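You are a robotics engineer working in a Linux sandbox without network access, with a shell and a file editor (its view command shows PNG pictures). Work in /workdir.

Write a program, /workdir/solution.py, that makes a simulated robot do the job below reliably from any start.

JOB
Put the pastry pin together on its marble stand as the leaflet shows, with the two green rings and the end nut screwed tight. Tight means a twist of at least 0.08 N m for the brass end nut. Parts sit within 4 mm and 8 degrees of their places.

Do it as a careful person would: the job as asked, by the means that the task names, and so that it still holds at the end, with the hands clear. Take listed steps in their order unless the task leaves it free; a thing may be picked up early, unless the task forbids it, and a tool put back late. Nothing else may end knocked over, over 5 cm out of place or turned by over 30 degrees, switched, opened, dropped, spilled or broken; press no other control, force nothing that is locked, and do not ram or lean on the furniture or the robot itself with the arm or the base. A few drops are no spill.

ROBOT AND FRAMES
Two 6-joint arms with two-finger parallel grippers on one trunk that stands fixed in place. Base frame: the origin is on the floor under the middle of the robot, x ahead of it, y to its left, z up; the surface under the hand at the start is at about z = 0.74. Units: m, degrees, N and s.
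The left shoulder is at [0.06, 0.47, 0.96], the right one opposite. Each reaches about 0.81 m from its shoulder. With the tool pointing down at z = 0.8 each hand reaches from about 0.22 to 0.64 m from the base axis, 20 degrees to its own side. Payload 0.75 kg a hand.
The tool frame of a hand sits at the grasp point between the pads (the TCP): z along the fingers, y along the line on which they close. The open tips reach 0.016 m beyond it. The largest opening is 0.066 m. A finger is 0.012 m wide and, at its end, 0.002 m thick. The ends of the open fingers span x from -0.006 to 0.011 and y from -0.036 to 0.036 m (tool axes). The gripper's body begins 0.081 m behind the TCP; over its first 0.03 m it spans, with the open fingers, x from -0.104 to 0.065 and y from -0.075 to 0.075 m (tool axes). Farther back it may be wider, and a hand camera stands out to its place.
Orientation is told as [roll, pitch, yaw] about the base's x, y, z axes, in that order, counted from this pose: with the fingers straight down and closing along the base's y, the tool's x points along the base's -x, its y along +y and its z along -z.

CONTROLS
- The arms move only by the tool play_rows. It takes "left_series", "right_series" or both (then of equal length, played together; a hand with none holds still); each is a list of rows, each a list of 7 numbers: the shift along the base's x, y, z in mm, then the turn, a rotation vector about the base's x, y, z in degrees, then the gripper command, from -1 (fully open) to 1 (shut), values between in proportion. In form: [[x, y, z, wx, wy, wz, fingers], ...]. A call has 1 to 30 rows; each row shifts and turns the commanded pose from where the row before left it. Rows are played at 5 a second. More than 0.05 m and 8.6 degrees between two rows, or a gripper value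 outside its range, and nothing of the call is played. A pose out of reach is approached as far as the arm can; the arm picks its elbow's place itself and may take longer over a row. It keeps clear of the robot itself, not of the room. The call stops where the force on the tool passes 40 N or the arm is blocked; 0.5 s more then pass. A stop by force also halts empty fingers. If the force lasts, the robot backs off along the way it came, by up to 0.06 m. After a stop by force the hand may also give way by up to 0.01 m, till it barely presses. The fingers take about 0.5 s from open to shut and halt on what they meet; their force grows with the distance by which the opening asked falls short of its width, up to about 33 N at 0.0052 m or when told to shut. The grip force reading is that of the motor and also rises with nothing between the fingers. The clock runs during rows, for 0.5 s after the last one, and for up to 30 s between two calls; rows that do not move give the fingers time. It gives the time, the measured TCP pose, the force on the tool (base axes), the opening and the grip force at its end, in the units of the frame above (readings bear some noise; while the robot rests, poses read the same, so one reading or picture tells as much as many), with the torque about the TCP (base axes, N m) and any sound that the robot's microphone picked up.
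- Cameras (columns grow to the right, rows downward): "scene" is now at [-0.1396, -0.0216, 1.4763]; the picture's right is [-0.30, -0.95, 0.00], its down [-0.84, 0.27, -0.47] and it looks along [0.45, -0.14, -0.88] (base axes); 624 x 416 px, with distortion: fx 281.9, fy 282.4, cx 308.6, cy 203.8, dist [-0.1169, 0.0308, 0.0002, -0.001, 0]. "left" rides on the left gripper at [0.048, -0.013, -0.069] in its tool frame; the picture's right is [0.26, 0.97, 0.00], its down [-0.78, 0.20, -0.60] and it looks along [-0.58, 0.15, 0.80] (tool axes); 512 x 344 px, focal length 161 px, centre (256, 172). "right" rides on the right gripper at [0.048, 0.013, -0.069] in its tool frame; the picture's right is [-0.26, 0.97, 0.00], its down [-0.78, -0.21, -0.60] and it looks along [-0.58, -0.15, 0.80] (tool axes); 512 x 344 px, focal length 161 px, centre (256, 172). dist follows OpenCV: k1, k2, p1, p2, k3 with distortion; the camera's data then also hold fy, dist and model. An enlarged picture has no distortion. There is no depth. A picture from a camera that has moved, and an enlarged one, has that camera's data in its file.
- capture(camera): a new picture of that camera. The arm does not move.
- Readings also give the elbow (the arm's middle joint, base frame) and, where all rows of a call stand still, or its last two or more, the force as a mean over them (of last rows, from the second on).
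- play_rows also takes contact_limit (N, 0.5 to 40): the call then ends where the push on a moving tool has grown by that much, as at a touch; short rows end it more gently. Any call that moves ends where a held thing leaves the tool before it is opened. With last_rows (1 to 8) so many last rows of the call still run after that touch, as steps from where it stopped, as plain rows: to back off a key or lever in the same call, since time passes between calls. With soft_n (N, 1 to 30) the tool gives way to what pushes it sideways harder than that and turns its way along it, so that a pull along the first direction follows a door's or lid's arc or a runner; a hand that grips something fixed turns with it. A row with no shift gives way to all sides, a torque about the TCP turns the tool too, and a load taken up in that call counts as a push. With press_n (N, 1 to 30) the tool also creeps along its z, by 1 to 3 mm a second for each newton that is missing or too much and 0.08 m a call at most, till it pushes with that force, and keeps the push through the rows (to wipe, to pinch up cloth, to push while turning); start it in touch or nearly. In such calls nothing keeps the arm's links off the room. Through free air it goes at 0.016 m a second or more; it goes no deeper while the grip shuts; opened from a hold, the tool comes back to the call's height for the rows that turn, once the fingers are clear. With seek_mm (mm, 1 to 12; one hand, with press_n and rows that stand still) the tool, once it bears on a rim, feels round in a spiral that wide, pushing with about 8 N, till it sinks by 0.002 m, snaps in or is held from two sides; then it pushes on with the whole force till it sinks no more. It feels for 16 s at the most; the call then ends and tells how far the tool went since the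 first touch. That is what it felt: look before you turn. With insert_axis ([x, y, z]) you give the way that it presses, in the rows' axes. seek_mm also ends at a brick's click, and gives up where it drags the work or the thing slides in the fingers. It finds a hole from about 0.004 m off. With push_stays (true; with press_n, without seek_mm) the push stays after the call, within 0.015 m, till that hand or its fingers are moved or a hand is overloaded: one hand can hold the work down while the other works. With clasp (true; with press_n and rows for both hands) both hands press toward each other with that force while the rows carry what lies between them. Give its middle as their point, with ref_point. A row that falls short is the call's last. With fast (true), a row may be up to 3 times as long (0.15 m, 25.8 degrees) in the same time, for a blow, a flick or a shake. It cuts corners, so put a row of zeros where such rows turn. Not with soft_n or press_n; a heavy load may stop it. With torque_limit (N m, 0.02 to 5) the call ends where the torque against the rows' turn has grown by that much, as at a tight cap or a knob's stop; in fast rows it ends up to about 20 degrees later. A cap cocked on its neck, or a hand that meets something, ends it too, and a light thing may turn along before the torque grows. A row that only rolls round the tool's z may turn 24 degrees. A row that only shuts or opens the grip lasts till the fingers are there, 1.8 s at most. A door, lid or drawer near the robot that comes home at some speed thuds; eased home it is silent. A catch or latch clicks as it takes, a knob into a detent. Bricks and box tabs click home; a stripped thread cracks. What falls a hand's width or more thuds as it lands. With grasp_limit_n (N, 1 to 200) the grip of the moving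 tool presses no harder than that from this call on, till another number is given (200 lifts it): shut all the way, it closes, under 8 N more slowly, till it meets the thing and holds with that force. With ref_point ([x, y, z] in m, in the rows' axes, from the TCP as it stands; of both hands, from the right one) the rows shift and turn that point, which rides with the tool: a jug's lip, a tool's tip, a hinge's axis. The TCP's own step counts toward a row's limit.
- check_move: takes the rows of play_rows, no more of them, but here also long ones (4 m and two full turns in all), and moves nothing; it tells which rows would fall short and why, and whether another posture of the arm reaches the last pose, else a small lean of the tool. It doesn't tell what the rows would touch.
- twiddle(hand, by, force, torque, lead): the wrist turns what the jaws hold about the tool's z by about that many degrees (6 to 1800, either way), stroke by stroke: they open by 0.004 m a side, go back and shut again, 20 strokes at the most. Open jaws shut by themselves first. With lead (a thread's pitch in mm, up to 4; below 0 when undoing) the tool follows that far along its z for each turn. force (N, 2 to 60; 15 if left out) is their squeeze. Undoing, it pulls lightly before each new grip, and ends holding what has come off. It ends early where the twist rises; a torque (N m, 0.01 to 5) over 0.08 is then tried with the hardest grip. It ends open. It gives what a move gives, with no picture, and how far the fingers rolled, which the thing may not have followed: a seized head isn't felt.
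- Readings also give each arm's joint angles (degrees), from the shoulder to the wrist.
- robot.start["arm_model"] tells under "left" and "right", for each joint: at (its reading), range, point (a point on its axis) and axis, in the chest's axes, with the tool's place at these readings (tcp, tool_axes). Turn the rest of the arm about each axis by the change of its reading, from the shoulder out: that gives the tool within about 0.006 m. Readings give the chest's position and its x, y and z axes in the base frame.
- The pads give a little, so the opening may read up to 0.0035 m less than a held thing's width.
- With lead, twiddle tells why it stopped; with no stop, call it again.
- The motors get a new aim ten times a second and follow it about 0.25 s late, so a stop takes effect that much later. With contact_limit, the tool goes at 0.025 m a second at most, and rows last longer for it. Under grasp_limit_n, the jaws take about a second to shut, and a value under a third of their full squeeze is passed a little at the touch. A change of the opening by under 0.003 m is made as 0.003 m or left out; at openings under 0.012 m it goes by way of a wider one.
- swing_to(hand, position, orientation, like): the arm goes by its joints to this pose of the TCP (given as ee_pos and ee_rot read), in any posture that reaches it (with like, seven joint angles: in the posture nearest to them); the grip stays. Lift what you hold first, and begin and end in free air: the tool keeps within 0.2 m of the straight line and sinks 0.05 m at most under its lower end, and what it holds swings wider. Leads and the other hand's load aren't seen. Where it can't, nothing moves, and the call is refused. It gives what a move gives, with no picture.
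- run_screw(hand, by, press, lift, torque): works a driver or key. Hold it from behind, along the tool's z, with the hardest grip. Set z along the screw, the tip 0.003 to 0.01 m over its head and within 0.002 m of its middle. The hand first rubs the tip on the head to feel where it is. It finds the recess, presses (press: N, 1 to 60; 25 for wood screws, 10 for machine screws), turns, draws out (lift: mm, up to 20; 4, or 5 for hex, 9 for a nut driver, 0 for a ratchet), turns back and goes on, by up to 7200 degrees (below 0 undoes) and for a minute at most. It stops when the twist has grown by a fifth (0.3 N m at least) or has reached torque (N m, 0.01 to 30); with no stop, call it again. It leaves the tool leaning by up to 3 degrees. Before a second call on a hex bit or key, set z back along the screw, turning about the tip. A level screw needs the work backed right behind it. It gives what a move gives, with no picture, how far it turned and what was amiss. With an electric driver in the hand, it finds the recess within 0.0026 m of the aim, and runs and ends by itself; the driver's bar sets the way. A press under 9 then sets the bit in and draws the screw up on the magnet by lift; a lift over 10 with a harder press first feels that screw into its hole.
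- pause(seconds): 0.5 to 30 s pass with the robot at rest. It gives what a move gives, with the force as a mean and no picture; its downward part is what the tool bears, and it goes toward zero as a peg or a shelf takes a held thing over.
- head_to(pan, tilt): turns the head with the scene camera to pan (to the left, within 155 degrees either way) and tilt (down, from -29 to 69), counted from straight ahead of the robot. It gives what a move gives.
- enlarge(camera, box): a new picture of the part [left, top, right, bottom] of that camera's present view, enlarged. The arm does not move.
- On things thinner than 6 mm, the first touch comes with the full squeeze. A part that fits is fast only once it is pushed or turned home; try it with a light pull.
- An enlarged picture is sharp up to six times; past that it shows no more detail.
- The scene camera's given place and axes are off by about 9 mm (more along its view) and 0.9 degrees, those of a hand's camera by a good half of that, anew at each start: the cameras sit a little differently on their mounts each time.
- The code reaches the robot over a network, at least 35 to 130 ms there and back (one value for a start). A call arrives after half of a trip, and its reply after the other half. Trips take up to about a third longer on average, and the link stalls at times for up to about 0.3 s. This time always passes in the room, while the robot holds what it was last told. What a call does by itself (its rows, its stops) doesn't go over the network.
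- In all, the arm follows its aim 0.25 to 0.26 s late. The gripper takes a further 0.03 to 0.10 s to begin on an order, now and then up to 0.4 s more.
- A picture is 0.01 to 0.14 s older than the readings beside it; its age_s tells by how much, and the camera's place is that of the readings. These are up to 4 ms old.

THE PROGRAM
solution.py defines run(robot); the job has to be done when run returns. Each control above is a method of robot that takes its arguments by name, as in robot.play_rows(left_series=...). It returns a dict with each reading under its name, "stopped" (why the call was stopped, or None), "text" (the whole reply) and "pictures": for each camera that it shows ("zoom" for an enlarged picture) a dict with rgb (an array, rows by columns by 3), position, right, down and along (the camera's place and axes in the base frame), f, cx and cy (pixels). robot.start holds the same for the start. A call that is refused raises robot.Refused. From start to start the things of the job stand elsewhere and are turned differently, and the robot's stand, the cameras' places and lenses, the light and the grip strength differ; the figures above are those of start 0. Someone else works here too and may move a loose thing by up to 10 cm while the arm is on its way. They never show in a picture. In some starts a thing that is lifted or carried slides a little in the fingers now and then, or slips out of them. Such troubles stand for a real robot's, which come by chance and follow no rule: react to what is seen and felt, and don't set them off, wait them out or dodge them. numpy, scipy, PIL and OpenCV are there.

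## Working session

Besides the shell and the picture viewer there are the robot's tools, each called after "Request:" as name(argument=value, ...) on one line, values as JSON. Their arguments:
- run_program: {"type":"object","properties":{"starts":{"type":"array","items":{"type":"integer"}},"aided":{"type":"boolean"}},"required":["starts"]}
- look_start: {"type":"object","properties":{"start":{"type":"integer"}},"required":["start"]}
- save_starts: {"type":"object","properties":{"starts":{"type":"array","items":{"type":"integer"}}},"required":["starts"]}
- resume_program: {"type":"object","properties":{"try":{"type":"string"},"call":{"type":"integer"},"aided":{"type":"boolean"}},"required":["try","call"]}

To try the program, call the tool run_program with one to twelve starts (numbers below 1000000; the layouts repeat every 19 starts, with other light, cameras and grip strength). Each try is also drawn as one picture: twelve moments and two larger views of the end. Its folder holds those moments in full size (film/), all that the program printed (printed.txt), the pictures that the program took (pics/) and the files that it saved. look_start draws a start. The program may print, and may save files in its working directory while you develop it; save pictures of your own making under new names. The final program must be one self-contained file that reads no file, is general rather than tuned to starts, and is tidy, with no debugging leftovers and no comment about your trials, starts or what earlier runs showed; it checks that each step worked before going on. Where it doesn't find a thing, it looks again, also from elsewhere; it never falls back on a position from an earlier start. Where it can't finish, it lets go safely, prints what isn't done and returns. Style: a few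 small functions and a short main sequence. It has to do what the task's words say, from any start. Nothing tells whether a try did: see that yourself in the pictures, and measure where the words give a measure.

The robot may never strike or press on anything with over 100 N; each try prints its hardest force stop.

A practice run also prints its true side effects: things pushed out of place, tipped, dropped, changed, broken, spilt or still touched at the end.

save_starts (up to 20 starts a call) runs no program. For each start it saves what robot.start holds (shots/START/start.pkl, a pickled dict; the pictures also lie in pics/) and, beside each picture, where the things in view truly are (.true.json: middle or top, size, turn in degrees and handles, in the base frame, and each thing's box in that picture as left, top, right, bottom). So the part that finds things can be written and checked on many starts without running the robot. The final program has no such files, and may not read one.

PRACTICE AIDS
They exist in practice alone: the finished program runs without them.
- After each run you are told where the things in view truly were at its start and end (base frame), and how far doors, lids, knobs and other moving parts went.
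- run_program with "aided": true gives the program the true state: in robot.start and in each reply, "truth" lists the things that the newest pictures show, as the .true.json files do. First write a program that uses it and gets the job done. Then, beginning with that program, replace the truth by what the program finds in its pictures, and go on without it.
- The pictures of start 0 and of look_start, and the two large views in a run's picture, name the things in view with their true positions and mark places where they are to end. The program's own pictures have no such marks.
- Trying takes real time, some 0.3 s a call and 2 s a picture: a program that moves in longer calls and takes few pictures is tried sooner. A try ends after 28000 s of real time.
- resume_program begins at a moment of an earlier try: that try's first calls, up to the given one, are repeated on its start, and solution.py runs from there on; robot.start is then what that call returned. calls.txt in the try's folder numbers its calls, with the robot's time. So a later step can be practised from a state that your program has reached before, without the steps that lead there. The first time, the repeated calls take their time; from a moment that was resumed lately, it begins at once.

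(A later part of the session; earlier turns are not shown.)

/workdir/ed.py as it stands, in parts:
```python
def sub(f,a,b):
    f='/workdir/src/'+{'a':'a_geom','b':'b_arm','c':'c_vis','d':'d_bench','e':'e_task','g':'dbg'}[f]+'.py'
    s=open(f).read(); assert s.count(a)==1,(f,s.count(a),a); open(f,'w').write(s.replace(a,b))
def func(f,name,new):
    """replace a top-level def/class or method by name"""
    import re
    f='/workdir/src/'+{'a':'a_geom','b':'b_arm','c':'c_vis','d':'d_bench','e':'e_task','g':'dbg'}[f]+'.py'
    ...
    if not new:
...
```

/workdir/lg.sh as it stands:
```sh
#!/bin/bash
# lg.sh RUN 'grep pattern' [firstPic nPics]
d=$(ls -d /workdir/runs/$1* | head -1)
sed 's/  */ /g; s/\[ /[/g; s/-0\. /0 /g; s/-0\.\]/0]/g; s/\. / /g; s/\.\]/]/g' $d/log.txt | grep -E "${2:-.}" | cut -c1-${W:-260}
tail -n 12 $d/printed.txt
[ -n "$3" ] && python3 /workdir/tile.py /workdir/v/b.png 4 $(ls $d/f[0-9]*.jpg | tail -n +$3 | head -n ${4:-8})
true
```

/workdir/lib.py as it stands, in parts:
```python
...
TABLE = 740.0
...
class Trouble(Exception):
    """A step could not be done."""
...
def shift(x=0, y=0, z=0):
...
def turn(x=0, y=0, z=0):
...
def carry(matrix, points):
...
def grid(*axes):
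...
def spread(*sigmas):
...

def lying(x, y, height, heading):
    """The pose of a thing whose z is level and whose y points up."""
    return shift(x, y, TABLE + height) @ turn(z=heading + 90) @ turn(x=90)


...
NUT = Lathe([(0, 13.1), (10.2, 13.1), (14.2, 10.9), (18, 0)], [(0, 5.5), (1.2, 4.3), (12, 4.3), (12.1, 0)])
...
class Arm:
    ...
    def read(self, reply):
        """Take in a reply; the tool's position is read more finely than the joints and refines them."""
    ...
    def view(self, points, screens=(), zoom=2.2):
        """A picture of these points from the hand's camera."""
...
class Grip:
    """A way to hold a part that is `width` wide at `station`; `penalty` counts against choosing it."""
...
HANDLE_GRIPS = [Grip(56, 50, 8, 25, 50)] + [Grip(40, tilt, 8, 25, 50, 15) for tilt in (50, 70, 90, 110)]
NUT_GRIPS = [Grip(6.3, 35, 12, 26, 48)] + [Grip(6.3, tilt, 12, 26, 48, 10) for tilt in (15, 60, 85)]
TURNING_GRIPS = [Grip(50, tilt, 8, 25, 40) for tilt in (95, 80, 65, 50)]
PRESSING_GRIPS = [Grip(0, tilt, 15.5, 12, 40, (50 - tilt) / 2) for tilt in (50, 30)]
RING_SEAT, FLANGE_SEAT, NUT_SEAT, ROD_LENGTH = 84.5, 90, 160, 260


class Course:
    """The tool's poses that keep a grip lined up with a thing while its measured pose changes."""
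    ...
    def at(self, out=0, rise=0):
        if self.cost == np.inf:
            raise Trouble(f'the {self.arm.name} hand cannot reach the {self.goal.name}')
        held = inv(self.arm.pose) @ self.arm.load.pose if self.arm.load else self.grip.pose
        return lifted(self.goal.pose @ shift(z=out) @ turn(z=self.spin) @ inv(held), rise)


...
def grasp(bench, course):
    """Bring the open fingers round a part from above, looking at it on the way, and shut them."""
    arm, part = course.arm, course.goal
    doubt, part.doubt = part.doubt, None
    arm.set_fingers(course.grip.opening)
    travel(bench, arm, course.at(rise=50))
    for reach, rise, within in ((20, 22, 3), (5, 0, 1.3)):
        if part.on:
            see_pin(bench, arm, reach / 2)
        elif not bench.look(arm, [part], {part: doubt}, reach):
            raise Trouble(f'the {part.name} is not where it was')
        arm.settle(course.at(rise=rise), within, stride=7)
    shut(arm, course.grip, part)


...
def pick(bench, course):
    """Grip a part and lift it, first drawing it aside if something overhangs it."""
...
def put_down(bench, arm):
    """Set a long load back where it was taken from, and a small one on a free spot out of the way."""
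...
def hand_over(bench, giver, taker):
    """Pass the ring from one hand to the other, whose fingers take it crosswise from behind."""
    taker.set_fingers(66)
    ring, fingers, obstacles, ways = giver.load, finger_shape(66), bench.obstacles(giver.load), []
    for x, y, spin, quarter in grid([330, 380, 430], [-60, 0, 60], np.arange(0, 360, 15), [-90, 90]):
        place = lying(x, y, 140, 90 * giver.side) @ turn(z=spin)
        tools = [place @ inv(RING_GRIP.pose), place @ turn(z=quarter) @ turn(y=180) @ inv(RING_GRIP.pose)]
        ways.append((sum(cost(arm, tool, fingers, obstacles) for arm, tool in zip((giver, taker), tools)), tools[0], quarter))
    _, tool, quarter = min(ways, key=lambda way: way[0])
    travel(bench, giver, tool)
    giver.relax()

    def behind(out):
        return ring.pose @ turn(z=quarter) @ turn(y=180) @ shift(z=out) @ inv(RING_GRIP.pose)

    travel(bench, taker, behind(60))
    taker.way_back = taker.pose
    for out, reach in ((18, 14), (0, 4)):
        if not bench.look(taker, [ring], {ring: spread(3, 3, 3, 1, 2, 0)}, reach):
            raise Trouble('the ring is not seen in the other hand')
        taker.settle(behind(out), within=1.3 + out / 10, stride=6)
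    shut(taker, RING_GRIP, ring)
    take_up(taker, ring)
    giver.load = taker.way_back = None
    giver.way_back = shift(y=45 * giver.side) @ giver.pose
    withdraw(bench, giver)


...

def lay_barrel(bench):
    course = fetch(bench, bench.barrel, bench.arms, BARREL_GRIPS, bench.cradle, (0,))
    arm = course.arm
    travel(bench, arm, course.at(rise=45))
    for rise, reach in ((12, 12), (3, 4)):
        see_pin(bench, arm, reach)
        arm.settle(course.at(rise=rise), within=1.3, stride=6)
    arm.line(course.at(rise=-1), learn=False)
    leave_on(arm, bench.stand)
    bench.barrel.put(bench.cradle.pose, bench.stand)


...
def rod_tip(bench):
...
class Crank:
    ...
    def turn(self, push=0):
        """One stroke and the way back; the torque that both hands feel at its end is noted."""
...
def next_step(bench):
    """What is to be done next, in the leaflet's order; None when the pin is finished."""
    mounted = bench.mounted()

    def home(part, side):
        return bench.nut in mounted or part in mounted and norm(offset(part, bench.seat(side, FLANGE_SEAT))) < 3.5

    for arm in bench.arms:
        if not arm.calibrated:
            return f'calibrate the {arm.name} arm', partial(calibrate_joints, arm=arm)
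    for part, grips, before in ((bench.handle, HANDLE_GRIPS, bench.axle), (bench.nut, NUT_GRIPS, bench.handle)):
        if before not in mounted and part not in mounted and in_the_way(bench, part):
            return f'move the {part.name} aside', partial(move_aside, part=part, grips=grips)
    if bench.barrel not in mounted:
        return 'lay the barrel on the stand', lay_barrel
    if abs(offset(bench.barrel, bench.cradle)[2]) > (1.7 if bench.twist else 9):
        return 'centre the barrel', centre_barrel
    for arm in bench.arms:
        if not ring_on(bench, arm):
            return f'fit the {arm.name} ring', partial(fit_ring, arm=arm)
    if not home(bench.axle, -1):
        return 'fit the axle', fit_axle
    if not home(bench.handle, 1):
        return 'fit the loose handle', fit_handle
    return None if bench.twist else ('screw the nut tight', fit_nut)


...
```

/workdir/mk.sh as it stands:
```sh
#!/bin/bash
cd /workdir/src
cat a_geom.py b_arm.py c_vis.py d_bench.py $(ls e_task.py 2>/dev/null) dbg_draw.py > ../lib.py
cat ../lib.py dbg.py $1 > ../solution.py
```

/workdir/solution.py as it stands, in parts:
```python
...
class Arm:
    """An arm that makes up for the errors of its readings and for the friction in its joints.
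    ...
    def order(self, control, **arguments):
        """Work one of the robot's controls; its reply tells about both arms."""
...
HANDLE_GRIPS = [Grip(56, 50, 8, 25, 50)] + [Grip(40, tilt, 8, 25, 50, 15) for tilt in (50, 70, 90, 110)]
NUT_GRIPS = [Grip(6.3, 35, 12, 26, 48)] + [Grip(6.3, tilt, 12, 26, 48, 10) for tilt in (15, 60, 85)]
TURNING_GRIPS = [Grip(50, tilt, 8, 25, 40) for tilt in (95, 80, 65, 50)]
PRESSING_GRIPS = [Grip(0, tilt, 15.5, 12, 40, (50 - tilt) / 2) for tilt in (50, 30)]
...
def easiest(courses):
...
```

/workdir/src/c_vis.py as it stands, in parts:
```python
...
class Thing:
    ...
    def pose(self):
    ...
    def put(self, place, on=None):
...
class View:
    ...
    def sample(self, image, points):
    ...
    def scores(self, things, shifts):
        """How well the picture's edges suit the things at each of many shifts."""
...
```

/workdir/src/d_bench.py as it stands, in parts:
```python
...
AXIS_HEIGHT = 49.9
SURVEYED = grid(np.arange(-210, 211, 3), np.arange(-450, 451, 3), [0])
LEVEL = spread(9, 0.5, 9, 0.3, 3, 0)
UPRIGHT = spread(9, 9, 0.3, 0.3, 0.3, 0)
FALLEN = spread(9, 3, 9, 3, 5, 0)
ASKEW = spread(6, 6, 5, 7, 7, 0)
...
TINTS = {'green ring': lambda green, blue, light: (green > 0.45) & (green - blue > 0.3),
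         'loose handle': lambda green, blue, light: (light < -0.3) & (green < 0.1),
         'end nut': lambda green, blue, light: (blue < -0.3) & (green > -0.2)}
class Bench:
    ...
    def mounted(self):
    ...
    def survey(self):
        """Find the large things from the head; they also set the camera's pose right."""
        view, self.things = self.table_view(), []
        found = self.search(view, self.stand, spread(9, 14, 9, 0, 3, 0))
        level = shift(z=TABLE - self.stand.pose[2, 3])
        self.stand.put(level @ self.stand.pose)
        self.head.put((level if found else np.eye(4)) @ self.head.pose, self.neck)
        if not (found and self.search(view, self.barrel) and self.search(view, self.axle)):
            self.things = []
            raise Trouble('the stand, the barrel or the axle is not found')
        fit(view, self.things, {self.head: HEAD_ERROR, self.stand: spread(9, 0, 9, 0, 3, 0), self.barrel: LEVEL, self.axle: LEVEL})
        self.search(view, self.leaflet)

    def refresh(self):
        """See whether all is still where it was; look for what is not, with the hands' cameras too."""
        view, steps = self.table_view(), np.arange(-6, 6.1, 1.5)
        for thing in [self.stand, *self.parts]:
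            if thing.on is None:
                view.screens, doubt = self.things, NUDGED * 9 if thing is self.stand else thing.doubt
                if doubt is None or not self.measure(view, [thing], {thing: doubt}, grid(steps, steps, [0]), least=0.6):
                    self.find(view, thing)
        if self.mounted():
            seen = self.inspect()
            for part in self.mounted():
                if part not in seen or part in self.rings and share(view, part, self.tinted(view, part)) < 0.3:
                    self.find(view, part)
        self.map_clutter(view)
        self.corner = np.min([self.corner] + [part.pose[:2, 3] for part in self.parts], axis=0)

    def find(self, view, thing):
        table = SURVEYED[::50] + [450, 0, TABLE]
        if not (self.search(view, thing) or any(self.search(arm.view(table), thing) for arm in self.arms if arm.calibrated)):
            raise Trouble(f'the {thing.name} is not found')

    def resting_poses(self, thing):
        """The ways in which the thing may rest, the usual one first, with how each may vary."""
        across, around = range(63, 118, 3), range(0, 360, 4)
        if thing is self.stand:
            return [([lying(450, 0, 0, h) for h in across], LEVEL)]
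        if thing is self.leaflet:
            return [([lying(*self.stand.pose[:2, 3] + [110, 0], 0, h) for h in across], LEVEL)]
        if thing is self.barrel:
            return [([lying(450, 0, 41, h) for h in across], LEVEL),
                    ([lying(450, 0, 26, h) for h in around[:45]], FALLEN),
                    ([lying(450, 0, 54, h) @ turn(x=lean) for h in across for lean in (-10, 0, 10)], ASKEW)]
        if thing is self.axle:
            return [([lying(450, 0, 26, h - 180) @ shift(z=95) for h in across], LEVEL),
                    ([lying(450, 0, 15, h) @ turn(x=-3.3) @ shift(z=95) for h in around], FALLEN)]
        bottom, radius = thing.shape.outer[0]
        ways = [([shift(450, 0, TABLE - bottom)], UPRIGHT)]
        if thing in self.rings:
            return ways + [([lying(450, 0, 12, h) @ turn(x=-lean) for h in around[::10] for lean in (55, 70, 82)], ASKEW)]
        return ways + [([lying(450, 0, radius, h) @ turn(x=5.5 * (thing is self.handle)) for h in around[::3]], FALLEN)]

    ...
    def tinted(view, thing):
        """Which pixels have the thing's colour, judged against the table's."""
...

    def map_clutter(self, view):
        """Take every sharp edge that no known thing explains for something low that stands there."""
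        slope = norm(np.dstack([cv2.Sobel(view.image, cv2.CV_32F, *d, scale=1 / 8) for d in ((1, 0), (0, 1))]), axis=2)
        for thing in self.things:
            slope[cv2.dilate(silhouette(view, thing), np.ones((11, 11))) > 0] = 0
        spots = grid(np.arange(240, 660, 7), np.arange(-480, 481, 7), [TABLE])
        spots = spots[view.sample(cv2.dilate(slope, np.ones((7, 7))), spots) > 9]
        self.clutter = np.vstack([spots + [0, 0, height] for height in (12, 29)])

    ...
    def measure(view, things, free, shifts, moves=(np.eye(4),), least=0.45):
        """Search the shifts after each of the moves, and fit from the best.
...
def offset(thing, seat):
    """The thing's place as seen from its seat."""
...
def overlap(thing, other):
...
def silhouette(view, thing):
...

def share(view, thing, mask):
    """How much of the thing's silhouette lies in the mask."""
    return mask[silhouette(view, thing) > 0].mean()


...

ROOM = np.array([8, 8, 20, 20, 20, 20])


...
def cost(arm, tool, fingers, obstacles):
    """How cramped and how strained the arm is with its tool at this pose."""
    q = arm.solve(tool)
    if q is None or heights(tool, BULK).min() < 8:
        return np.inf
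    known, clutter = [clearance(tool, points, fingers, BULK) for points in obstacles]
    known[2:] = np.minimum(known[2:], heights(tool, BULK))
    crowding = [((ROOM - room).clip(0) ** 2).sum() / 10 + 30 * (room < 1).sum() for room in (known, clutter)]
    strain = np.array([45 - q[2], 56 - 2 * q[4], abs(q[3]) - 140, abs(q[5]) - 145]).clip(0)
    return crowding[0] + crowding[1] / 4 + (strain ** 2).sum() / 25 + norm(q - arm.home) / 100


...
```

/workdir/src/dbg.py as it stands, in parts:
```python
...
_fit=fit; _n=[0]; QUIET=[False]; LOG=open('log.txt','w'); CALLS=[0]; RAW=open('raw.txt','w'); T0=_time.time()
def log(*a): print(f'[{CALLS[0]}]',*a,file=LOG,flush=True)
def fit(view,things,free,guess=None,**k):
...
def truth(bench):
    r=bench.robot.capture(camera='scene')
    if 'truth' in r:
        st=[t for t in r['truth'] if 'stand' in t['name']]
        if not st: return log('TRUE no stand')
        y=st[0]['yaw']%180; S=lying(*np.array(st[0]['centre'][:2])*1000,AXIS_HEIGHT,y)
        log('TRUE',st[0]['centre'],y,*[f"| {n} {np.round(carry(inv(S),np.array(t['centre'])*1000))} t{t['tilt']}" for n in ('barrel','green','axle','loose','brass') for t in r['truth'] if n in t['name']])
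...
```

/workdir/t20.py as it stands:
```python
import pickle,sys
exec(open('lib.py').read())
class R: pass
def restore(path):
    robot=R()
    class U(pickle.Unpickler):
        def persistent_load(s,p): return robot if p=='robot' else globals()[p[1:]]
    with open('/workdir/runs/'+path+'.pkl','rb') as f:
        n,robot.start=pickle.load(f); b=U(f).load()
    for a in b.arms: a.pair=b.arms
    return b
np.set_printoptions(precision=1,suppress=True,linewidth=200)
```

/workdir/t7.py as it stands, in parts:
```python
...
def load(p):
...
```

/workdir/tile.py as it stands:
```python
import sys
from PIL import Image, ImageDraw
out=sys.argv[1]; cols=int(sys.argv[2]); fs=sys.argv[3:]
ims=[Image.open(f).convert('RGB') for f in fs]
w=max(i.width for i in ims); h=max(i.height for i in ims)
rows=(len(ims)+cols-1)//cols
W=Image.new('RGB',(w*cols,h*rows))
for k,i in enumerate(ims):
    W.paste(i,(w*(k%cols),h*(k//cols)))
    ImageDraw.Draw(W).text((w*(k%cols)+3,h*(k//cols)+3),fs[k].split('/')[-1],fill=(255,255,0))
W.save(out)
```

```bash
cd /workdir && rm -rf src_v6 && cp -r src src_v6 && cat > e_tmp.py <<'E'
from ed import *
sub('d',"ROOM = np.array([8, 8, 20, 20, 20, 20])","ROOM = np.array([8, 8, 20, 20, 20, 20])\nEASY_RANGE = [-170, -99, 45, -140, 28, -145], [170, 59, 173, 140, 113, 145]")
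sub('d',"    strain = np.array([45 - q[2], 56 - 2 * q[4], abs(q[3]) - 140, abs(q[5]) - 145]).clip(0)\n","    strain = (q - q.clip(*EASY_RANGE)) * [1, 3, 1, 1, 2, 1]\n")
s=open('src/d_bench.py').read()
a=s.index("    def resting_poses(self, thing):"); b=s.index("    def map_clutter(self, view):")
s=s[:a]+'''    def resting_poses(self, thing, close):
        """The ways in which the thing may rest, the usual one first, with how each may vary.

        Which way up the nut stands shows only from close by.
        """
        across, around = range(63, 118, 3), range(0, 360, 4)
        if thing in (self.stand, self.leaflet):
            return [([lying(0, h) for h in across], LEVEL)]
        if thing is self.barrel:
            return [([lying(41, h) for h in across], LEVEL),
                    ([lying(26, h) for h in around[:45]], FALLEN),
                    ([lying(54, h) @ turn(x=lean) for h in across for lean in (-10, 0, 10)], ASKEW)]
        if thing is self.axle:
            return [([lying(26, h - 180) @ shift(z=95) for h in across], LEVEL),
                    ([lying(15, h) @ turn(x=-3.3) @ shift(z=95) for h in around], FALLEN)]
        (bottom, radius), top = thing.shape.outer[0], thing.shape.outer[-1, 0]
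        ways = [([shift(z=TABLE - bottom)], UPRIGHT)]
        if thing in self.rings:
            outward = 90 - 60 * np.sign(offset(thing, self.cradle)[2])
            return ways + [([lying(12, h) @ turn(x=-lean) for h in around[::10] for lean in (55, 70, 82)], ASKEW),
                           ([lying(radius, outward + h) for h in around[:45:3]], FALLEN)]
        if thing is self.nut and close:
            ways.append(([shift(z=TABLE + top) @ turn(x=180)], UPRIGHT))
        return ways + [([lying(radius, h) @ turn(x=5.5 * (thing is self.handle)) for h in around[::3]], FALLEN)]

    def search(self, view, thing, near=None, doubt=None):
        """Look for the thing near a point, or else all over the table."""
        centre, region = (MIDDLE, SURVEYED) if near is None else ([*near[:2], 0], SURVEYED / 3)
        others = [other for other in self.things if other not in (thing, self.leaflet)]
        tint, before, tried = tinted(view, thing, centre, region), (thing.pose, thing.on), [(0.45, None, None)]
        for other in {*self.mounted()} - {thing} if thing.name in TINTS else ():
            tint[silhouette(view, other) > 0] = 0
        nearby, steps = cv2.dilate(cv2.blur(tint, (15, 15)), np.ones((31, 31))).clip(0, 0.35), np.arange(-6, 6.1, 1.5)
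        for rank, (places, usual) in enumerate(self.resting_poses(thing, near is not None)):
            places, scores, view.screens = pose(centre) @ places, [], []
            for place in places:
                thing.put(place)
                spots = carry(place, thing.shape.corners.mean(0)) + region
                scores.append(view.scores([thing], region) * view.sample(nearby, spots))
            scores, view.screens = np.array(scores), others
            for _ in range(6):
                k, spot = np.unravel_index(scores.argmax(), scores.shape)
                scores[:, norm(region - region[spot], axis=1) < 15] = 0
                thing.put(pose(region[spot]) @ places[k])
                if not any(overlap(thing, other) for other in others):
                    quality = self.measure(view, [thing], {thing: usual if doubt is None else doubt}, grid(steps, steps, [0]))
                    quality *= min(1, share(view, thing, tint) / 0.45)
                    tried.append((quality - 0.05 * (rank > 0), thing.pose, usual))
            merit, place, usual = max(tried, key=lambda entry: entry[0])
            if merit > 0.72:
                break
        if place is None:
            thing.put(*before)
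            return False
        thing.put(place)
        thing.doubt = usual
        self.things += [thing] * (thing not in self.things)
        return True

'''+s[b:]
open('src/d_bench.py','w').write(s)
sub('d','''def share(view, thing, mask):''','''def tinted(view, thing, centre=MIDDLE, region=SURVEYED):
    """Which pixels have the thing's colour, judged against that of the table in this region."""
    if thing.name not in TINTS:
        return np.ones(view.rgb.shape[:2], np.float32)
    red, green, blue = np.log(cv2.GaussianBlur(view.rgb, (0, 0), 1) + 6.0).transpose(2, 0, 1)
    table = region[::50] * 0.65 + centre + [20, 40, TABLE]
    return np.float32(TINTS[thing.name](*[c - np.median(view.sample(c, table)) for c in (green - red, blue - green, green)]))


def share(view, thing, mask):''')
sub('d',"SURVEYED = grid(np.arange(-210, 211, 3), np.arange(-450, 451, 3), [0])","MIDDLE, SURVEYED = [450, 0, 0], grid(np.arange(-210, 211, 3), np.arange(-450, 451, 3), [0])")
sub('d',"share(view, part, self.tinted(view, part))","share(view, part, tinted(view, part))")
sub('d',"self.search(view, self.stand, spread(9, 14, 9, 0, 3, 0))","self.search(view, self.stand, doubt=spread(9, 14, 9, 0, 3, 0))")
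sub('d',"        self.search(view, self.leaflet)\n","        self.search(view, self.leaflet, self.stand.pose[:3, 3] + [110, 0, 0])\n")
sub('d',"        for thing in [self.stand, *self.parts]:\n            if thing.on is None:","        for thing in sorted([self.stand, *self.parts], key=lambda thing: thing.doubt is not None):\n            if thing.on is None:")
sub('d',"table = SURVEYED[::50] + [450, 0, TABLE]","table = SURVEYED[::50] + MIDDLE + [0, 0, TABLE]")
sub('a','''def lying(x, y, height, heading):
    """The pose of a thing whose z is level and whose y points up."""
    return shift(x, y, TABLE + height) @''','''def lying(height, heading):
    """The pose of a thing whose z is level and whose y points up."""
    return shift(z=TABLE + height) @''')
sub('e',"place = lying(x, y, 140, 90 * giver.side) @ turn(z=spin)","place = shift(x, y) @ lying(140, 90 * giver.side) @ turn(z=spin)")
sub('e','''            raise Trouble(f'the {part.name} is not where it was')''','''            place = part.pose[:3, 3]
            bench.search(arm.view(place + SURVEYED[::50] / 4), part, place)
            raise Trouble(f'the {part.name} is not where it was')''')
sub('e',"for tilt in (15, 60, 85)]","for tilt in (15, 60, 85, 120)]")
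sub('e',"        if self.cost == np.inf:\n","        if self.cost > MOST_COST:\n")
sub('e',"RING_SEAT, FLANGE_SEAT, NUT_SEAT, ROD_LENGTH = 84.5, 90, 160, 260\n","RING_SEAT, FLANGE_SEAT, NUT_SEAT, ROD_LENGTH = 84.5, 90, 160, 260\nMOST_COST = 70\n")
s=open('src/dbg.py').read()
s=s.replace("def log(*a):","def lying4(x,y,h,a): return shift(x,y)@lying(h,a)\ndef log(*a):").replace("S=lying(","S=lying4(")
open('src/dbg.py','w').write(s)
E
python3 e_tmp.py && ./mk.sh x_0.py && grep -n "lying(" src/[abcde]_*.py | wc -l; ls runs/051_start130/pics | sed -n '190,200p'; cat runs/051_start130/pics/$(ls runs/051_start130/pics | sed -n 191p) | head -c 600; sed -n 563,566p runs/051_start130/calls.txt; ls *.py
```

```text
11
377_scene.png
390_zoom.json
390_zoom.png
391_zoom.json
391_zoom.png
392_zoom.json
392_zoom.png
393_scene.json
393_scene.png
396_zoom.json
396_zoom.png
{"position": [-0.1218, -0.0001, 1.4923], "right": [-0.0017, -1.0, 0.0], "down": [-0.7667, 0.0013, -0.642], "along": [0.642, -0.0011, -0.7667], "f": 1038.2, "cx": 30.8, "cy": 163.7, "age_s": 0.076}563 1020.6 s play_rows
564 1026.4 s play_rows
565 1026.5 s enlarge
566 1027.8 s head_to
an1.py
an2.py
an3.py
an4.py
an5.py
base.py
e_tmp.py
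ed.py
exp.py
lib.py
m1.py
m2.py
m3.py
m4.py
m5.py
m6.py
m7.py
plan.py
rr.py
solution.py
t1.py
t10.py
t2.py
t20.py
t21.py
t3.py
t4.py
t5.py
t6.py
t7.py
t8.py
t9.py
tile.py
vis.py
```

```bash
cd /workdir && echo "RESUME='051_start130/c542'" > src/x_a.py && ./mk.sh x_a.py && python3 -c "
import pickle
for s in (127,125,111,104,128,113,119,136,108,138,100,101,107,109,110,115,120):
    d=pickle.load(open(f'shots/{s}/start.pkl','rb')); k=round(d['left_ee_pos'][0]*1e4); print(s,s%19,k,k%6,round(0.4+0.1*(k//6%7),1),end='; ')"
```

```text
127 13 3691 1 1.0; 125 11 3336 0 0.7; 111 16 3327 3 0.5; 104 9 3374 2 0.6; 128 14 3223 1 0.9; 113 18 3265 1 0.9; 119 5 3475 1 0.9; 136 3 3985 1 1.0; 108 13 3555 3 0.8; 138 5 3663 3 0.5; 100 5 3076 4 0.5; 101 6 3394 4 0.9; 107 12 3856 4 0.9; 109 14 3286 4 0.5; 110 15 4248 0 0.5; 115 1 2760 0 0.9; 120 6 3372 0 0.6; 
```

Request:
resume_program(try="051_start130", call=542, aided=true)

```text
start 130: the program ran to its end; ended at 1830 s after 494 calls; force stops 0; side effects: none; picture: runs/052_start130/film.png
truly, at the start (base frame, m): marble pin stand middle [0.51, 0.004, 0.762], turned -92.0 degrees; pin barrel middle [0.422, -0.028, 0.781], turned -179.0 degrees; green gauge ring middle [0.526, -0.207, 0.744], turned -86.0 degrees; green gauge ring middle [0.359, -0.321, 0.744], turned -109.0 degrees; handled axle middle [0.355, -0.079, 0.766], turned 87.0 degrees; loose pin handle middle [0.449, 0.202, 0.775], turned -141.0 degrees; brass end nut middle [0.389, 0.168, 0.749], turned -24.0 degrees; tamarind ball middle [0.44, 0.267, 0.755], turned -97.0 degrees; notched rest middle [0.393, -0.079, 0.754], turned -89.0 degrees; orange gauge ring middle [0.525, 0.165, 0.744], turned -90.0 degrees; coconut tart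 middle [0.525, 0.267, 0.751], turned -90.0 degrees; coconut tart middle [0.44, 0.343, 0.751], turned -97.0 degrees; coconut drop middle [0.525, 0.343, 0.754], turned -90.0 degrees; orange gauge ring middle [0.525, -0.295, 0.744], turned -90.0 degrees; pink coconut square middle [0.61, 0.267, 0.754], turned -83.0 degrees; pastry pin leaflet middle [0.679, -0.075, 0.873], turned -90.0 degrees
truly, at the end (base frame, m): marble pin stand middle [0.511, 0.004, 0.762], turned -91.0 degrees; pin barrel middle [0.511, 0.008, 0.79], turned -1.0 degrees; green gauge ring middle [0.51, -0.077, 0.789], turned 179.0 degrees; green gauge ring middle [0.512, 0.092, 0.789], turned 179.0 degrees; handled axle middle [0.511, 0.012, 0.789], turned 179.0 degrees; loose pin handle middle [0.513, 0.133, 0.788], turned -1.0 degrees; brass end nut middle [0.352, 0.142, 0.749], turned -89.0 degrees; short divider middle [0.352, 0.525, 0.759], turned -90.0 degrees; short divider middle [0.381, 0.525, 0.759], turned -90.0 degrees; short divider middle [0.41, 0.525, 0.759], turned -90.0 degrees; long divider middle [0.439, 0.525, 0.759], turned -90.0 degrees; divider rack middle [0.41, 0.525, 0.747], turned -90.0 degrees; long divider middle [0.468, 0.525, 0.759], turned -90.0 degrees; coconut tart middle [0.44, 0.343, 0.751], turned -97.0 degrees; tamarind ball middle [0.44, 0.267, 0.755], turned -97.0 degrees; coconut drop middle [0.525, 0.343, 0.754], turned -90.0 degrees
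While trying to screw the nut tight: the end nut is not where it was.
While trying to screw the nut tight: the left hand cannot reach the end nut.
While trying to screw the nut tight: the end nut is not where it was.
While trying to screw the nut tight: the left hand cannot reach the end nut.
While trying to screw the nut tight: the end nut is not where it was.
While trying to screw the nut tight: the left hand cannot reach the end nut.
While trying to screw the nut tight: the end nut is not where it was.
While trying to screw the nut tight: the left hand cannot reach the end nut.
While trying to screw the nut tight: the end nut is not where it was.
While trying to screw the nut tight: the left hand cannot reach the end nut.
While trying to screw the nut tight: the end nut is not where it was.
While trying to screw the nut tight: the left hand cannot reach the end nut.
Not done: screw the nut tight, and the steps after it.
```

```bash
cd /workdir && ./lg.sh 052_start130 'STEP|TROUB|search|COURSE|nut\[' | head -24; cat > t22.py <<'E'
exec(open('t20.py').read())
b=restore('052_start130/'+sys.argv[1])
print(b.nut.pose)
for tilt in (100,110,120,135,145,-120,-110,-135):
    g=Grip(6.3,tilt,12,26,48)
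    c1=Course(b,b.left,b.nut,g); c2=Course(b,b.left,rod_tip(b),g,(10,-10),b.nut)
    print(tilt,round(c1.cost,1),c1.spin,round(c2.cost,1),c2.spin)
E
ls runs/052_start130/c*.pkl | head -3; python3 t22.py $(ls runs/052_start130/ | grep "^c[0-9]*.pkl" | sort -V | sed -n 2p | sed 's/.pkl//')
```

```text
[546] f001 scene 0.67 nd nut[0.3 -0.2 0 0 0 0 ]
[548] STEP screw the nut tight real 966s
[549] COURSE right axle cost 1.3 spin 250 pen 0
[567] COURSE left rod cost 5.7 spin 270 pen 0
[568] COURSE left end nut cost 1.5 spin 270 pen 0
[570] f005 left 0.29 left[0.1 0 0 0 0 0 ] nd nut[-8.1 0.8 0 0 0 0 ]
[571] search left end nut True [360.68 127.73 758.01] [0 0 -1]
[571] TROUBLE the end nut is not where it was @ grasp < pick < fetch < start_nut < fit_nut < run
[586] f006 scene 0.82 nd nut[-1.3 0.1 0 0 0 0 ]
[588] STEP screw the nut tight real 1043s
[589] COURSE right axle cost 1.3 spin 250 pen 0
[604] COURSE left rod cost 4.9 spin 270 pen 0
[605] COURSE left end nut cost inf spin 0 pen 0
[605] TROUBLE the left hand cannot reach the end nut @ at < at < grasp < pick < fetch < start_nut
[616] search scene end nut True [364.62 129.92 740 ] [0 0 1]
[618] STEP screw the nut tight real 1096s
[619] COURSE right axle cost 1.3 spin 250 pen 0
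[632] COURSE left rod cost 4.7 spin 270 pen 0
[633] COURSE left end nut cost 1.5 spin 260 pen 0
[635] f014 left 0.31 left[0 0 0 0 0 0] nd nut[-4 -1.3 0 0 0 0 ]
[636] search left end nut True [360.75 128.07 758.02] [0 0 -1]
[636] TROUBLE the end nut is not where it was @ grasp < pick < fetch < start_nut < fit_nut < run
[651] f015 scene 0.8 nd nut[-1.1 0.2 0 0 0 0 ]
[653] STEP screw the nut tight real 1168s
runs/052_start130/c1014.pkl
runs/052_start130/c548.pkl
runs/052_start130/c588.pkl
[[  1.    0.   -0.  359.4]
 [ -0.   -1.   -0.  127.9]
 [ -0.    0.   -1.  758. ]
 [  0.    0.    0.    1. ]]
100 inf 0 1.0 250
110 inf 0 1.2 260
120 inf 0 1.4 250
135 1.7 150 71.8 230
145 1.5 120 inf 0
-120 inf 0 2.2 80
-110 inf 0 1.7 80
-135 15.4 280 52.8 60
```

```bash
cd /workdir && cat > t22.py <<'E'
exec(open('t20.py').read())
import glob
for run in ('052_start130/c588','051_start135/c448','051_start128/c472','051_start106/c522'):
    b=restore(run); print(run,b.stand.pose[:3,3])
    for tilt in (122,126,130,133):
        g=Grip(6.3,tilt,12,26,48); out=[]
        for x,y in ((360,130),(330,250),(420,150),(480,200),(330,350),(540,130)):
            b.nut.put(shift(x,y,758)@turn(x=180)); out.append(round(Course(b,b.left,b.nut,g).cost,1))
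        c2=Course(b,b.left,rod_tip(b),g,(10,-10),b.nut)
        print(tilt,np.array(out),round(c2.cost,1),c2.spin)
E
python3 t22.py
```

```text
052_start130/c588 [517.5 -10.7 740. ]
122 [inf inf inf inf inf inf] 1.9 250
126 [inf inf inf inf inf inf] 11.0 250
130 [ 6.8 22.2 16.   6.7 28.6 41.4] 26.5 250
133 [ 2.1 13.3  6.8  2.  22.6 40.1] 40.6 240
051_start135/c448 [ 459.1 -136.5  740. ]
122 [inf inf inf inf inf inf] inf 0
126 [inf inf inf inf inf inf] inf 0
130 [ 7.1  8.1 16.  24.5 10.3 22.9] inf 0
133 [ 2.1  3.1 11.6 15.4  4.8 15.2] inf 0
051_start128/c472 [456.7  21.1 740. ]
122 [inf inf inf inf inf inf] 1.1 250
126 [inf inf inf inf inf inf] 1.4 270
130 [ 29.1  11.2  51.5  38.3  18.1 169. ] 8.4 270
133 [ 24.3   6.3  40.1  23.9  11.7 111.7] 25.3 260
051_start106/c522 [474.3 -22.  740. ]
122 [inf inf inf inf inf inf] 1.2 250
126 [inf inf inf inf inf inf] 8.3 250
130 [ 6.8 10.4  8.  17.8 12.9 62.9] 22.8 250
133 [ 2.1  4.9  2.4 13.1  7.2 52.7] 31.9 240
```

```bash
cd /workdir && cat > e_tmp.py <<'E'
from ed import *
sub('e',"for tilt in (15, 60, 85, 120)]","for tilt in (15, 60, 85)]\nUPTURNED_NUT_GRIP = Grip(6.3, 135, 12, 26, 48)")
sub('e','''def lay_barrel(bench):''','''def tip_nut_over(bench):
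    """Lay a nut that stands bore up on its side, where the fingers can take it from behind."""
    pick(bench, Course(bench, bench.left, bench.nut, UPTURNED_NUT_GRIP))
    bench.nut.rested = shift(*bench.nut.rested[:2, 3]) @ lying(NUT.outer[0, 1], -60)
    put_down(bench, bench.left)


def lay_barrel(bench):''')
sub('e','''    for part, grips, before in ((bench.handle''','''    if bench.nut.pose[2, 2] < -0.5:
        return 'tip the upturned nut over', tip_nut_over
    for part, grips, before in ((bench.handle''')
E
python3 e_tmp.py && echo "RESUME='052_start130/c588'" > src/x_a.py && ./mk.sh x_a.py; head -3 runs/052_start130/calls.txt; tail -1 runs/052_start130/calls.txt
```

```text
1 1.2 s head_to
2 1.2 s capture
3 3.0 s swing_to
1036 1829.7 s swing_to
```

Request:
resume_program(try="052_start130", call=588, aided=true)

```text
start 130: the program ran to its end; ended at 2508 s after 765 calls; force stops 0; side effects: none; picture: runs/053_start130/film.png
truly, at the start (base frame, m): marble pin stand middle [0.51, 0.004, 0.762], turned -92.0 degrees; pin barrel middle [0.422, -0.028, 0.781], turned -179.0 degrees; green gauge ring middle [0.526, -0.207, 0.744], turned -86.0 degrees; green gauge ring middle [0.359, -0.321, 0.744], turned -109.0 degrees; handled axle middle [0.355, -0.079, 0.766], turned 87.0 degrees; loose pin handle middle [0.449, 0.202, 0.775], turned -141.0 degrees; brass end nut middle [0.389, 0.168, 0.749], turned -24.0 degrees; tamarind ball middle [0.44, 0.267, 0.755], turned -97.0 degrees; notched rest middle [0.393, -0.079, 0.754], turned -89.0 degrees; orange gauge ring middle [0.525, 0.165, 0.744], turned -90.0 degrees; coconut tart middle [0.525, 0.267, 0.751], turned -90.0 degrees; coconut tart middle [0.44, 0.343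, 0.751], turned -97.0 degrees; coconut drop middle [0.525, 0.343, 0.754], turned -90.0 degrees; orange gauge ring middle [0.525, -0.295, 0.744], turned -90.0 degrees; pink coconut square middle [0.61, 0.267, 0.754], turned -83.0 degrees; pastry pin leaflet middle [0.679, -0.075, 0.873], turned -90.0 degrees
truly, at the end (base frame, m): marble pin stand middle [0.511, 0.003, 0.762], turned -90.0 degrees; pin barrel middle [0.511, 0.008, 0.79], turned 0.0 degrees; green gauge ring middle [0.511, -0.076, 0.789], turned 180.0 degrees; green gauge ring middle [0.512, 0.093, 0.789], turned 180.0 degrees; handled axle middle [0.511, 0.013, 0.789], turned 180.0 degrees; loose pin handle middle [0.513, 0.133, 0.788], turned 0.0 degrees; brass end nut middle [0.361, 0.365, 0.753], turned -151.0 degrees; short divider middle [0.352, 0.525, 0.759], turned -90.0 degrees; short divider middle [0.381, 0.525, 0.759], turned -90.0 degrees; short divider middle [0.41, 0.525, 0.759], turned -90.0 degrees; long divider middle [0.439, 0.525, 0.759], turned -90.0 degrees; divider rack middle [0.41, 0.525, 0.747], turned -90.0 degrees; long divider middle [0.468, 0.525, 0.759], turned -90.0 degrees; coconut tart middle [0.44, 0.343, 0.751], turned -97.0 degrees; tamarind ball middle [0.44, 0.267, 0.755], turned -97.0 degrees; coconut drop middle [0.525, 0.343, 0.754], turned -90.0 degrees
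While trying to tip the upturned nut over: the left arm was stopped: stopped in row 7 (left hand): the held thing left the tool; the commanded pose is now the measured one.
While trying to screw the nut tight: the end nut is not where it was.
While trying to screw the nut tight: the thread has not taken.
While trying to screw the nut tight: the end nut is not where it was.
While trying to screw the nut tight: the end nut is not seen in line with its seat.
While trying to screw the nut tight: the end nut is not seen in line with its seat.
While trying to screw the nut tight: the left arm was stopped: stopped in row 18 (left hand): the held thing left the tool; the commanded pose is now the measured one.
While trying to screw the nut tight: the end nut is not where it was.
While trying to screw the nut tight: the end nut is not seen in line with its seat.
While trying to screw the nut tight: the end nut is not where it was.
While trying to screw the nut tight: the thread has not taken.
While trying to screw the nut tight: the end nut is not where it was.
Not done: screw the nut tight, and the steps after it.
```

```bash
cd /workdir && W=170 ./lg.sh 053_start130 'STEP|TROUB|search|COURSE left|nut\[|ERR|SEATED|TRUE|fingers left' | sed 's/TRUE.*brass/TRUE brass/' | head -90
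```

```text
[592] f001 scene 0.83 nd nut[0.2 0.5 0 0 0 0 ]
[594] TRUE brass [161 -41 135] 
[594] STEP tip the upturned nut over real 73s
[595] COURSE left end nut cost 1.7 spin 150 pen 0
[598] f003 left 0.6 left[0 0 -0.2 0 0 0 ] nd nut[2.9 1.1 0 0 0 0 ]
[600] f004 left 0.56 left[0 0 -0.1 0 0 0 ] nd nut[0.9 0.4 0 0 0 0 ]
[602] fingers left 0 -> 25.7 26.5
[603] TROUBLE the left arm was stopped: stopped in row 7 (left hand): the held thing left the tool; the commanded pose is now the measured one @ play < follow < line < li
[614] search scene end nut True [364.06 128.82 740 ] [0 0 1]
[616] TRUE brass [161 -41 134] 
[616] STEP screw the nut tight real 103s
[631] COURSE left rod cost 6.3 spin 270 pen 0
[632] COURSE left end nut cost 1.5 spin 270 pen 0
[634] f009 left 0.22 left[0 0 0 0 0 0] nd nut[-2.8 -1.7 0 0 0 0 ]
[635] search left end nut True [360.28 127.42 758 ] [0 0 -1]
[635] TROUBLE the end nut is not where it was @ grasp < pick < fetch < start_nut < fit_nut < run
[650] f010 scene 0.81 nd nut[-0.4 0.8 0 0 0 0 ]
[652] TRUE brass [161 -41 134] 
[652] STEP tip the upturned nut over real 185s
[653] COURSE left end nut cost 1.7 spin 150 pen 0
[656] f012 left 0.57 left[0 0 -0.2 0 0 0 ] nd nut[2.6 0.7 0 0 0 0 ]
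[658] f013 left 0.58 left[0 0 0 0 0 0] nd nut[0.6 0.3 0 0 0 0 ]
[660] fingers left 0 -> 24.8 27.2
[661] COURSE left table cost 19.1 spin 270 pen 0
[674] search scene end nut True [414.64 160.62 752.9 ] [0.52 -0.86 0 ]
[676] TRUE brass [102 -37 161] 
[676] STEP screw the nut tight real 240s
[693] COURSE left rod cost 11.0 spin 260 pen 10
[694] COURSE left end nut cost 13.5 spin 250 pen 10
[696] f018 left 0.71 left[0 0 -0.1 0 0 0 ] nd nut[3.3 -1.4 1.5 0 0 -1.6]
[698] f019 left 0.75 left[0 0 0 0 0 0] nd nut[0 -0.5 0 0.3 0.2 -0.5]
[700] fingers left 0 -> 25.1 26.6
[704] f020 left 0.73 nd nut[0.2 0 0.1 0 0.2 -0.1]
[707] f021 left 0.74 nd nut[0 0 0 0 -0.1 0 ]
[716] f022 scene 0.63 nd nut[-1.5 -0.3 0.4 0 0.1 -0.1]
[716] ERR end nut [-1.2 -1.3 0 ] tilt 91 90.8
[716] SEATED end nut [-0.4 -5 1.9]
[744] f023 scene 0.74 nd nut[0 -0.1 0 0 0.1 -0.1]
[744] ERR end nut [-1.3 -1.1 0 ] tilt 91 90.8
[744] TROUBLE the thread has not taken @ start_nut < fit_nut < run < run < <module> < _run_code
[753] COURSE left table cost 11.4 spin 250 pen 10
[765] search scene end nut True [534.06 322.43 740.01] [0 0 1]
[767] TRUE brass [153 -37 302] 
[767] STEP fit the axle real 530s
[768] COURSE left barrel cost 1.4 spin 280 pen 0.0
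[796] f030 scene 0.56 nd nut[5.6 3.1 0 0 0 0 ]
[796] search scene end nut True [534.12 322.28 740.01] [0 0 1]
[798] TRUE brass [153 -37 302]
[798] STEP fit the loose handle real 604s
[807] COURSE left loose handle cost 1.4 spin 280 pen 0
[816] fingers left 0 -> 23.9 26.8
[834] f037 scene 0.51 nd nut[5.4 5.1 0 0 0 0 ]
[834] search scene end nut True [534.2 322.29 740.01] [0 0 1]
[836] TRUE brass [153 -37 302] 
[836] STEP screw the nut tight real 691s
[854] COURSE left rod cost 4.8 spin 260 pen 0
[855] COURSE left end nut cost 12.4 spin 240 pen 0
[857] f041 left 0.44 left[0 0 0 0 0 0] nd nut[2.7 -0.7 0 0 0 0 ]
[858] search left end nut False [534.2 322.29 740.01] [0 0 1]
[858] TROUBLE the end nut is not where it was @ grasp < pick < fetch < start_nut < fit_nut < run
[873] search scene end nut False [534.2 322.29 740.01] [0 0 1]
[874] search left end nut True [367.16 299.9 753.53] [0.37 -0.93 0 ]
[876] TRUE brass [153 -37 302] 
[876] STEP screw the nut tight real 785s
[894] COURSE left rod cost 11.0 spin 250 pen 10
[895] COURSE left end nut cost 11.7 spin 260 pen 10
[897] f046 left 0.7 left[-0.1 0 -0.1 0 0 0 ] nd nut[2.2 1 1.7 0.6 0.2 3.7]
[899] f047 left 0.78 left[0 0 0 0 0 0] nd nut[-0.1 -0.1 0.1 1 0.5 0.5]
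[901] fingers left 0 -> 25.1 27.5
[905] f048 left 0.62 nd nut[0.1 0.1 4 0 -3.6 0 ]
[907] f049 left 0.62 nd nut[-0.4 0.2 0.5 0 -0.3 0 ]
[909] f050 scene 0.0 nd nut[0 0 0 0 0 0]
[909] ERR end nut [-0.5 -1.9 -2.4] tilt 89 90.3
[909] TROUBLE the end nut is not seen in line with its seat @ check_seated < check_seated < start_nut < fit_nut < run < run
[909] SEATED end nut [1.5 0.6 3.7]
[920] COURSE left table cost 11.3 spin 240 pen 10
[931] search scene end nut False [370.72 374.41 755.79] [0.44 -0.9 -0.03]
[932] search left end nut True [365.88 372.44 753.43] [0.34 -0.94 0.01]
[934] TRUE brass [157 -37 374] 
[934] STEP screw the nut tight real 937s
[949] COURSE left rod cost 11.0 spin 250 pen 10
[950] COURSE left end nut cost 11.4 spin 260 pen 10
[952] f055 left 0.7 left[0 0 -0.1 0 0 0 ] nd nut[1.3 0.7 1.7 1.4 0.5 5.2]
[954] f056 left 0.72 left[0 0 0 0 0 0] nd nut[0.3 -0.1 0.3 0.5 0.2 0.1]
[958] fingers left 0 -> 25.1 26.6
[962] f057 left 0.69 nd nut[0.3 0.2 3.2 0 -3 0 ]
[964] f058 left 0.71 nd nut[-0.4 0.1 0.7 0 0 0 ]
[966] f059 scene 0.38 nd nut[-2.9 0.3 0.1 0 0.1 0 ]
[966] ERR end nut [-1 -1.3 -2.1] tilt 90 90.7
[966] TROUBLE the end nut is not seen in line with its seat @ check_seated < check_seated < start_nut < fit_nut < run < run
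```

```bash
cd /workdir && grep "COURSE left \(rod\|end nut\).*pen 10" runs/04[5-9]_*/log.txt runs/051*/log.txt | cut -c1-100; cat > t22.py <<'E'
exec(open('t20.py').read())
b=restore('052_start130/c588')
P=((330,130),(330,250),(420,150),(500,200),(330,350),(450,50),(560,130))
b.clutter=b.clutter[:0]; b.things=[]
for h in range(0,360,30):
    o=[]
    for tilt in (135,50,60):
        g=Grip(6.3,tilt,12,26,48); out=[]
        for x,y in P:
            b.nut.put(shift(x,y)@lying(13.1,h)); out.append(min(99,round(min(Course(b,b.left,b.nut,g).cost,99))))
        o.append(np.array(out))
    print(h,*o)
E
python3 t22.py
```

```text
0 [99 99 12 12 99 12 12] [ 2  2 13 99  2 99 99] [ 2  2  3 28  2 99 99]
30 [99 99 12 12 99 13 12] [ 2  2  2  4  2  3 99] [ 1  1  2  2  1  2 16]
60 [12 12 12 12 12 99 99] [1 1 1 2 1 2 2] [1 1 1 1 1 1 2]
90 [12 12 99 99 12 99 99] [1 1 1 1 1 1 1] [1 1 1 1 1 1 1]
120 [21 12 99 99 12 99 99] [2 2 2 1 2 1 1] [1 1 1 1 1 1 1]
150 [16 12 99 99 12 99 99] [8 3 2 3 3 2 2] [2 2 1 1 2 1 1]
180 [12 12 99 99 12 99 99] [2 2 2 1 2 1 1] [1 1 1 1 2 1 1]
210 [12 12 12 99 12 99 99] [2 2 2 1 2 2 2] [1 1 1 1 1 2 1]
240 [12 12 12 12 12 12 99] [ 2  2  2  2  2 11  5] [2 1 2 2 1 2 2]
270 [12 12 12 12 12 12 12] [ 2  2  6  7  2 99 99] [ 2  2  2  2  1 99 99]
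300 [31 13 14 13 12 99 18] [19  3 99 99  2 99 99] [ 4  2 20 99  1 99 99]
330 [99 99 22 99 99 33 99] [11  3 99 99  3 99 99] [ 3  2 25 99  2 99 99]
```

```bash
cd /workdir && cat > e_tmp.py <<'E'
from ed import *
sub('e',"NUT_GRIPS = [Grip(6.3, 35, 12, 26, 48)] + [Grip(6.3, tilt, 12, 26, 48, 10) for tilt in (15, 60, 85)]\nUPTURNED_NUT_GRIP = Grip(6.3, 135, 12, 26, 48)",
"NUT_GRIPS = [Grip(6.3, tilt, 12, 26, 48, abs(tilt - 35) / 2) for tilt in (35, 50, 15, 60)]\nAWKWARD_NUT_GRIPS = [Grip(6.3, tilt, 12, 26, 48) for tilt in (85, 135)]")
func('e','tip_nut_over','''def turn_nut_round(bench):
    """Lay a nut whose cap faces the table, or away from the hand, so that it can be taken from behind."""
    pick(bench, easiest(Course(bench, bench.left, bench.nut, grip) for grip in AWKWARD_NUT_GRIPS))
    bench.nut.rested = shift(*bench.nut.rested[:2, 3]) @ lying(NUT.outer[0, 1], 235)
    put_down(bench, bench.left)
''')
sub('e','''    if bench.nut.pose[2, 2] < -0.5:
        return 'tip the upturned nut over', tip_nut_over''','''    if bench.nut.pose[:3, 2] @ [0.9, -0.5, -1] > 0.7:
        return 'turn the nut round', turn_nut_round''')
sub('d','''                    tried.append((quality - 0.05 * (rank > 0), thing.pose, usual))''','''                    strayed = min(norm((thing.pose - before[0])[:2, 3]), 200) * (thing in self.things)
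                    tried.append((quality - 0.05 * (rank > 0) - strayed / 1500, thing.pose, usual))''')
sub('d','''        """Look for the thing near a point, or else all over the table."""''','''        """Look for the thing near a point, or else all over the table; it is likelier where it last was."""''')
E
python3 e_tmp.py && cat > src/x_drop2.py <<'E'
DONE=[]; _follow=Arm.follow; NAMES=['barrel','green ring','axle','loose handle','end nut']
PICK={}; KEYS=(3691,3336,3327,3076,4248,3555)
def follow(s,path,learn=True):
    key=PICK.setdefault('k',round(s.robot.start['left_ee_pos'][0]*1e4))
    if key in KEYS and s.load and s.load.name not in DONE and sys._getframe(1).f_code.co_name=='travel' and sys._getframe(2).f_code.co_name in('line_up','lay_barrel'):
        if s.load.name==NAMES[key%6]:
            DONE.append(s.load.name); _follow(s,path[:max(1,int(len(path)*(0.4+0.1*(key//6%7))))],False)
            log('STEP DROP',s.load.name,s.load.pose[:3,3].round())
            s.order('play_rows',**{s.name+'_series':[[0]*6+[-1.0]]*3+[[0,0,20,0,0,0,-1.0]]*3+[[0]*6+[1.0]]*3})
            s.sent=shift(z=60)@s.sent
            raise Trouble('dropped on purpose')
    _follow(s,path,learn)
Arm.follow=follow
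E
./mk.sh x_drop2.py && python3 -c "import ast;ast.parse(open('solution.py').read())" && grep -n -A8 "def turn_nut_round" solution.py
```

```text
1184:def turn_nut_round(bench):
1185-    """Lay a nut whose cap faces the table, or away from the hand, so that it can be taken from behind."""
1186-    pick(bench, easiest(Course(bench, bench.left, bench.nut, grip) for grip in AWKWARD_NUT_GRIPS))
1187-    bench.nut.rested = shift(*bench.nut.rested[:2, 3]) @ lying(NUT.outer[0, 1], 235)
1188-    put_down(bench, bench.left)
1189-
1190-
1191-def lay_barrel(bench):
1192-    course = fetch(bench, bench.barrel, bench.arms, BARREL_GRIPS, bench.cradle, (0,))
```

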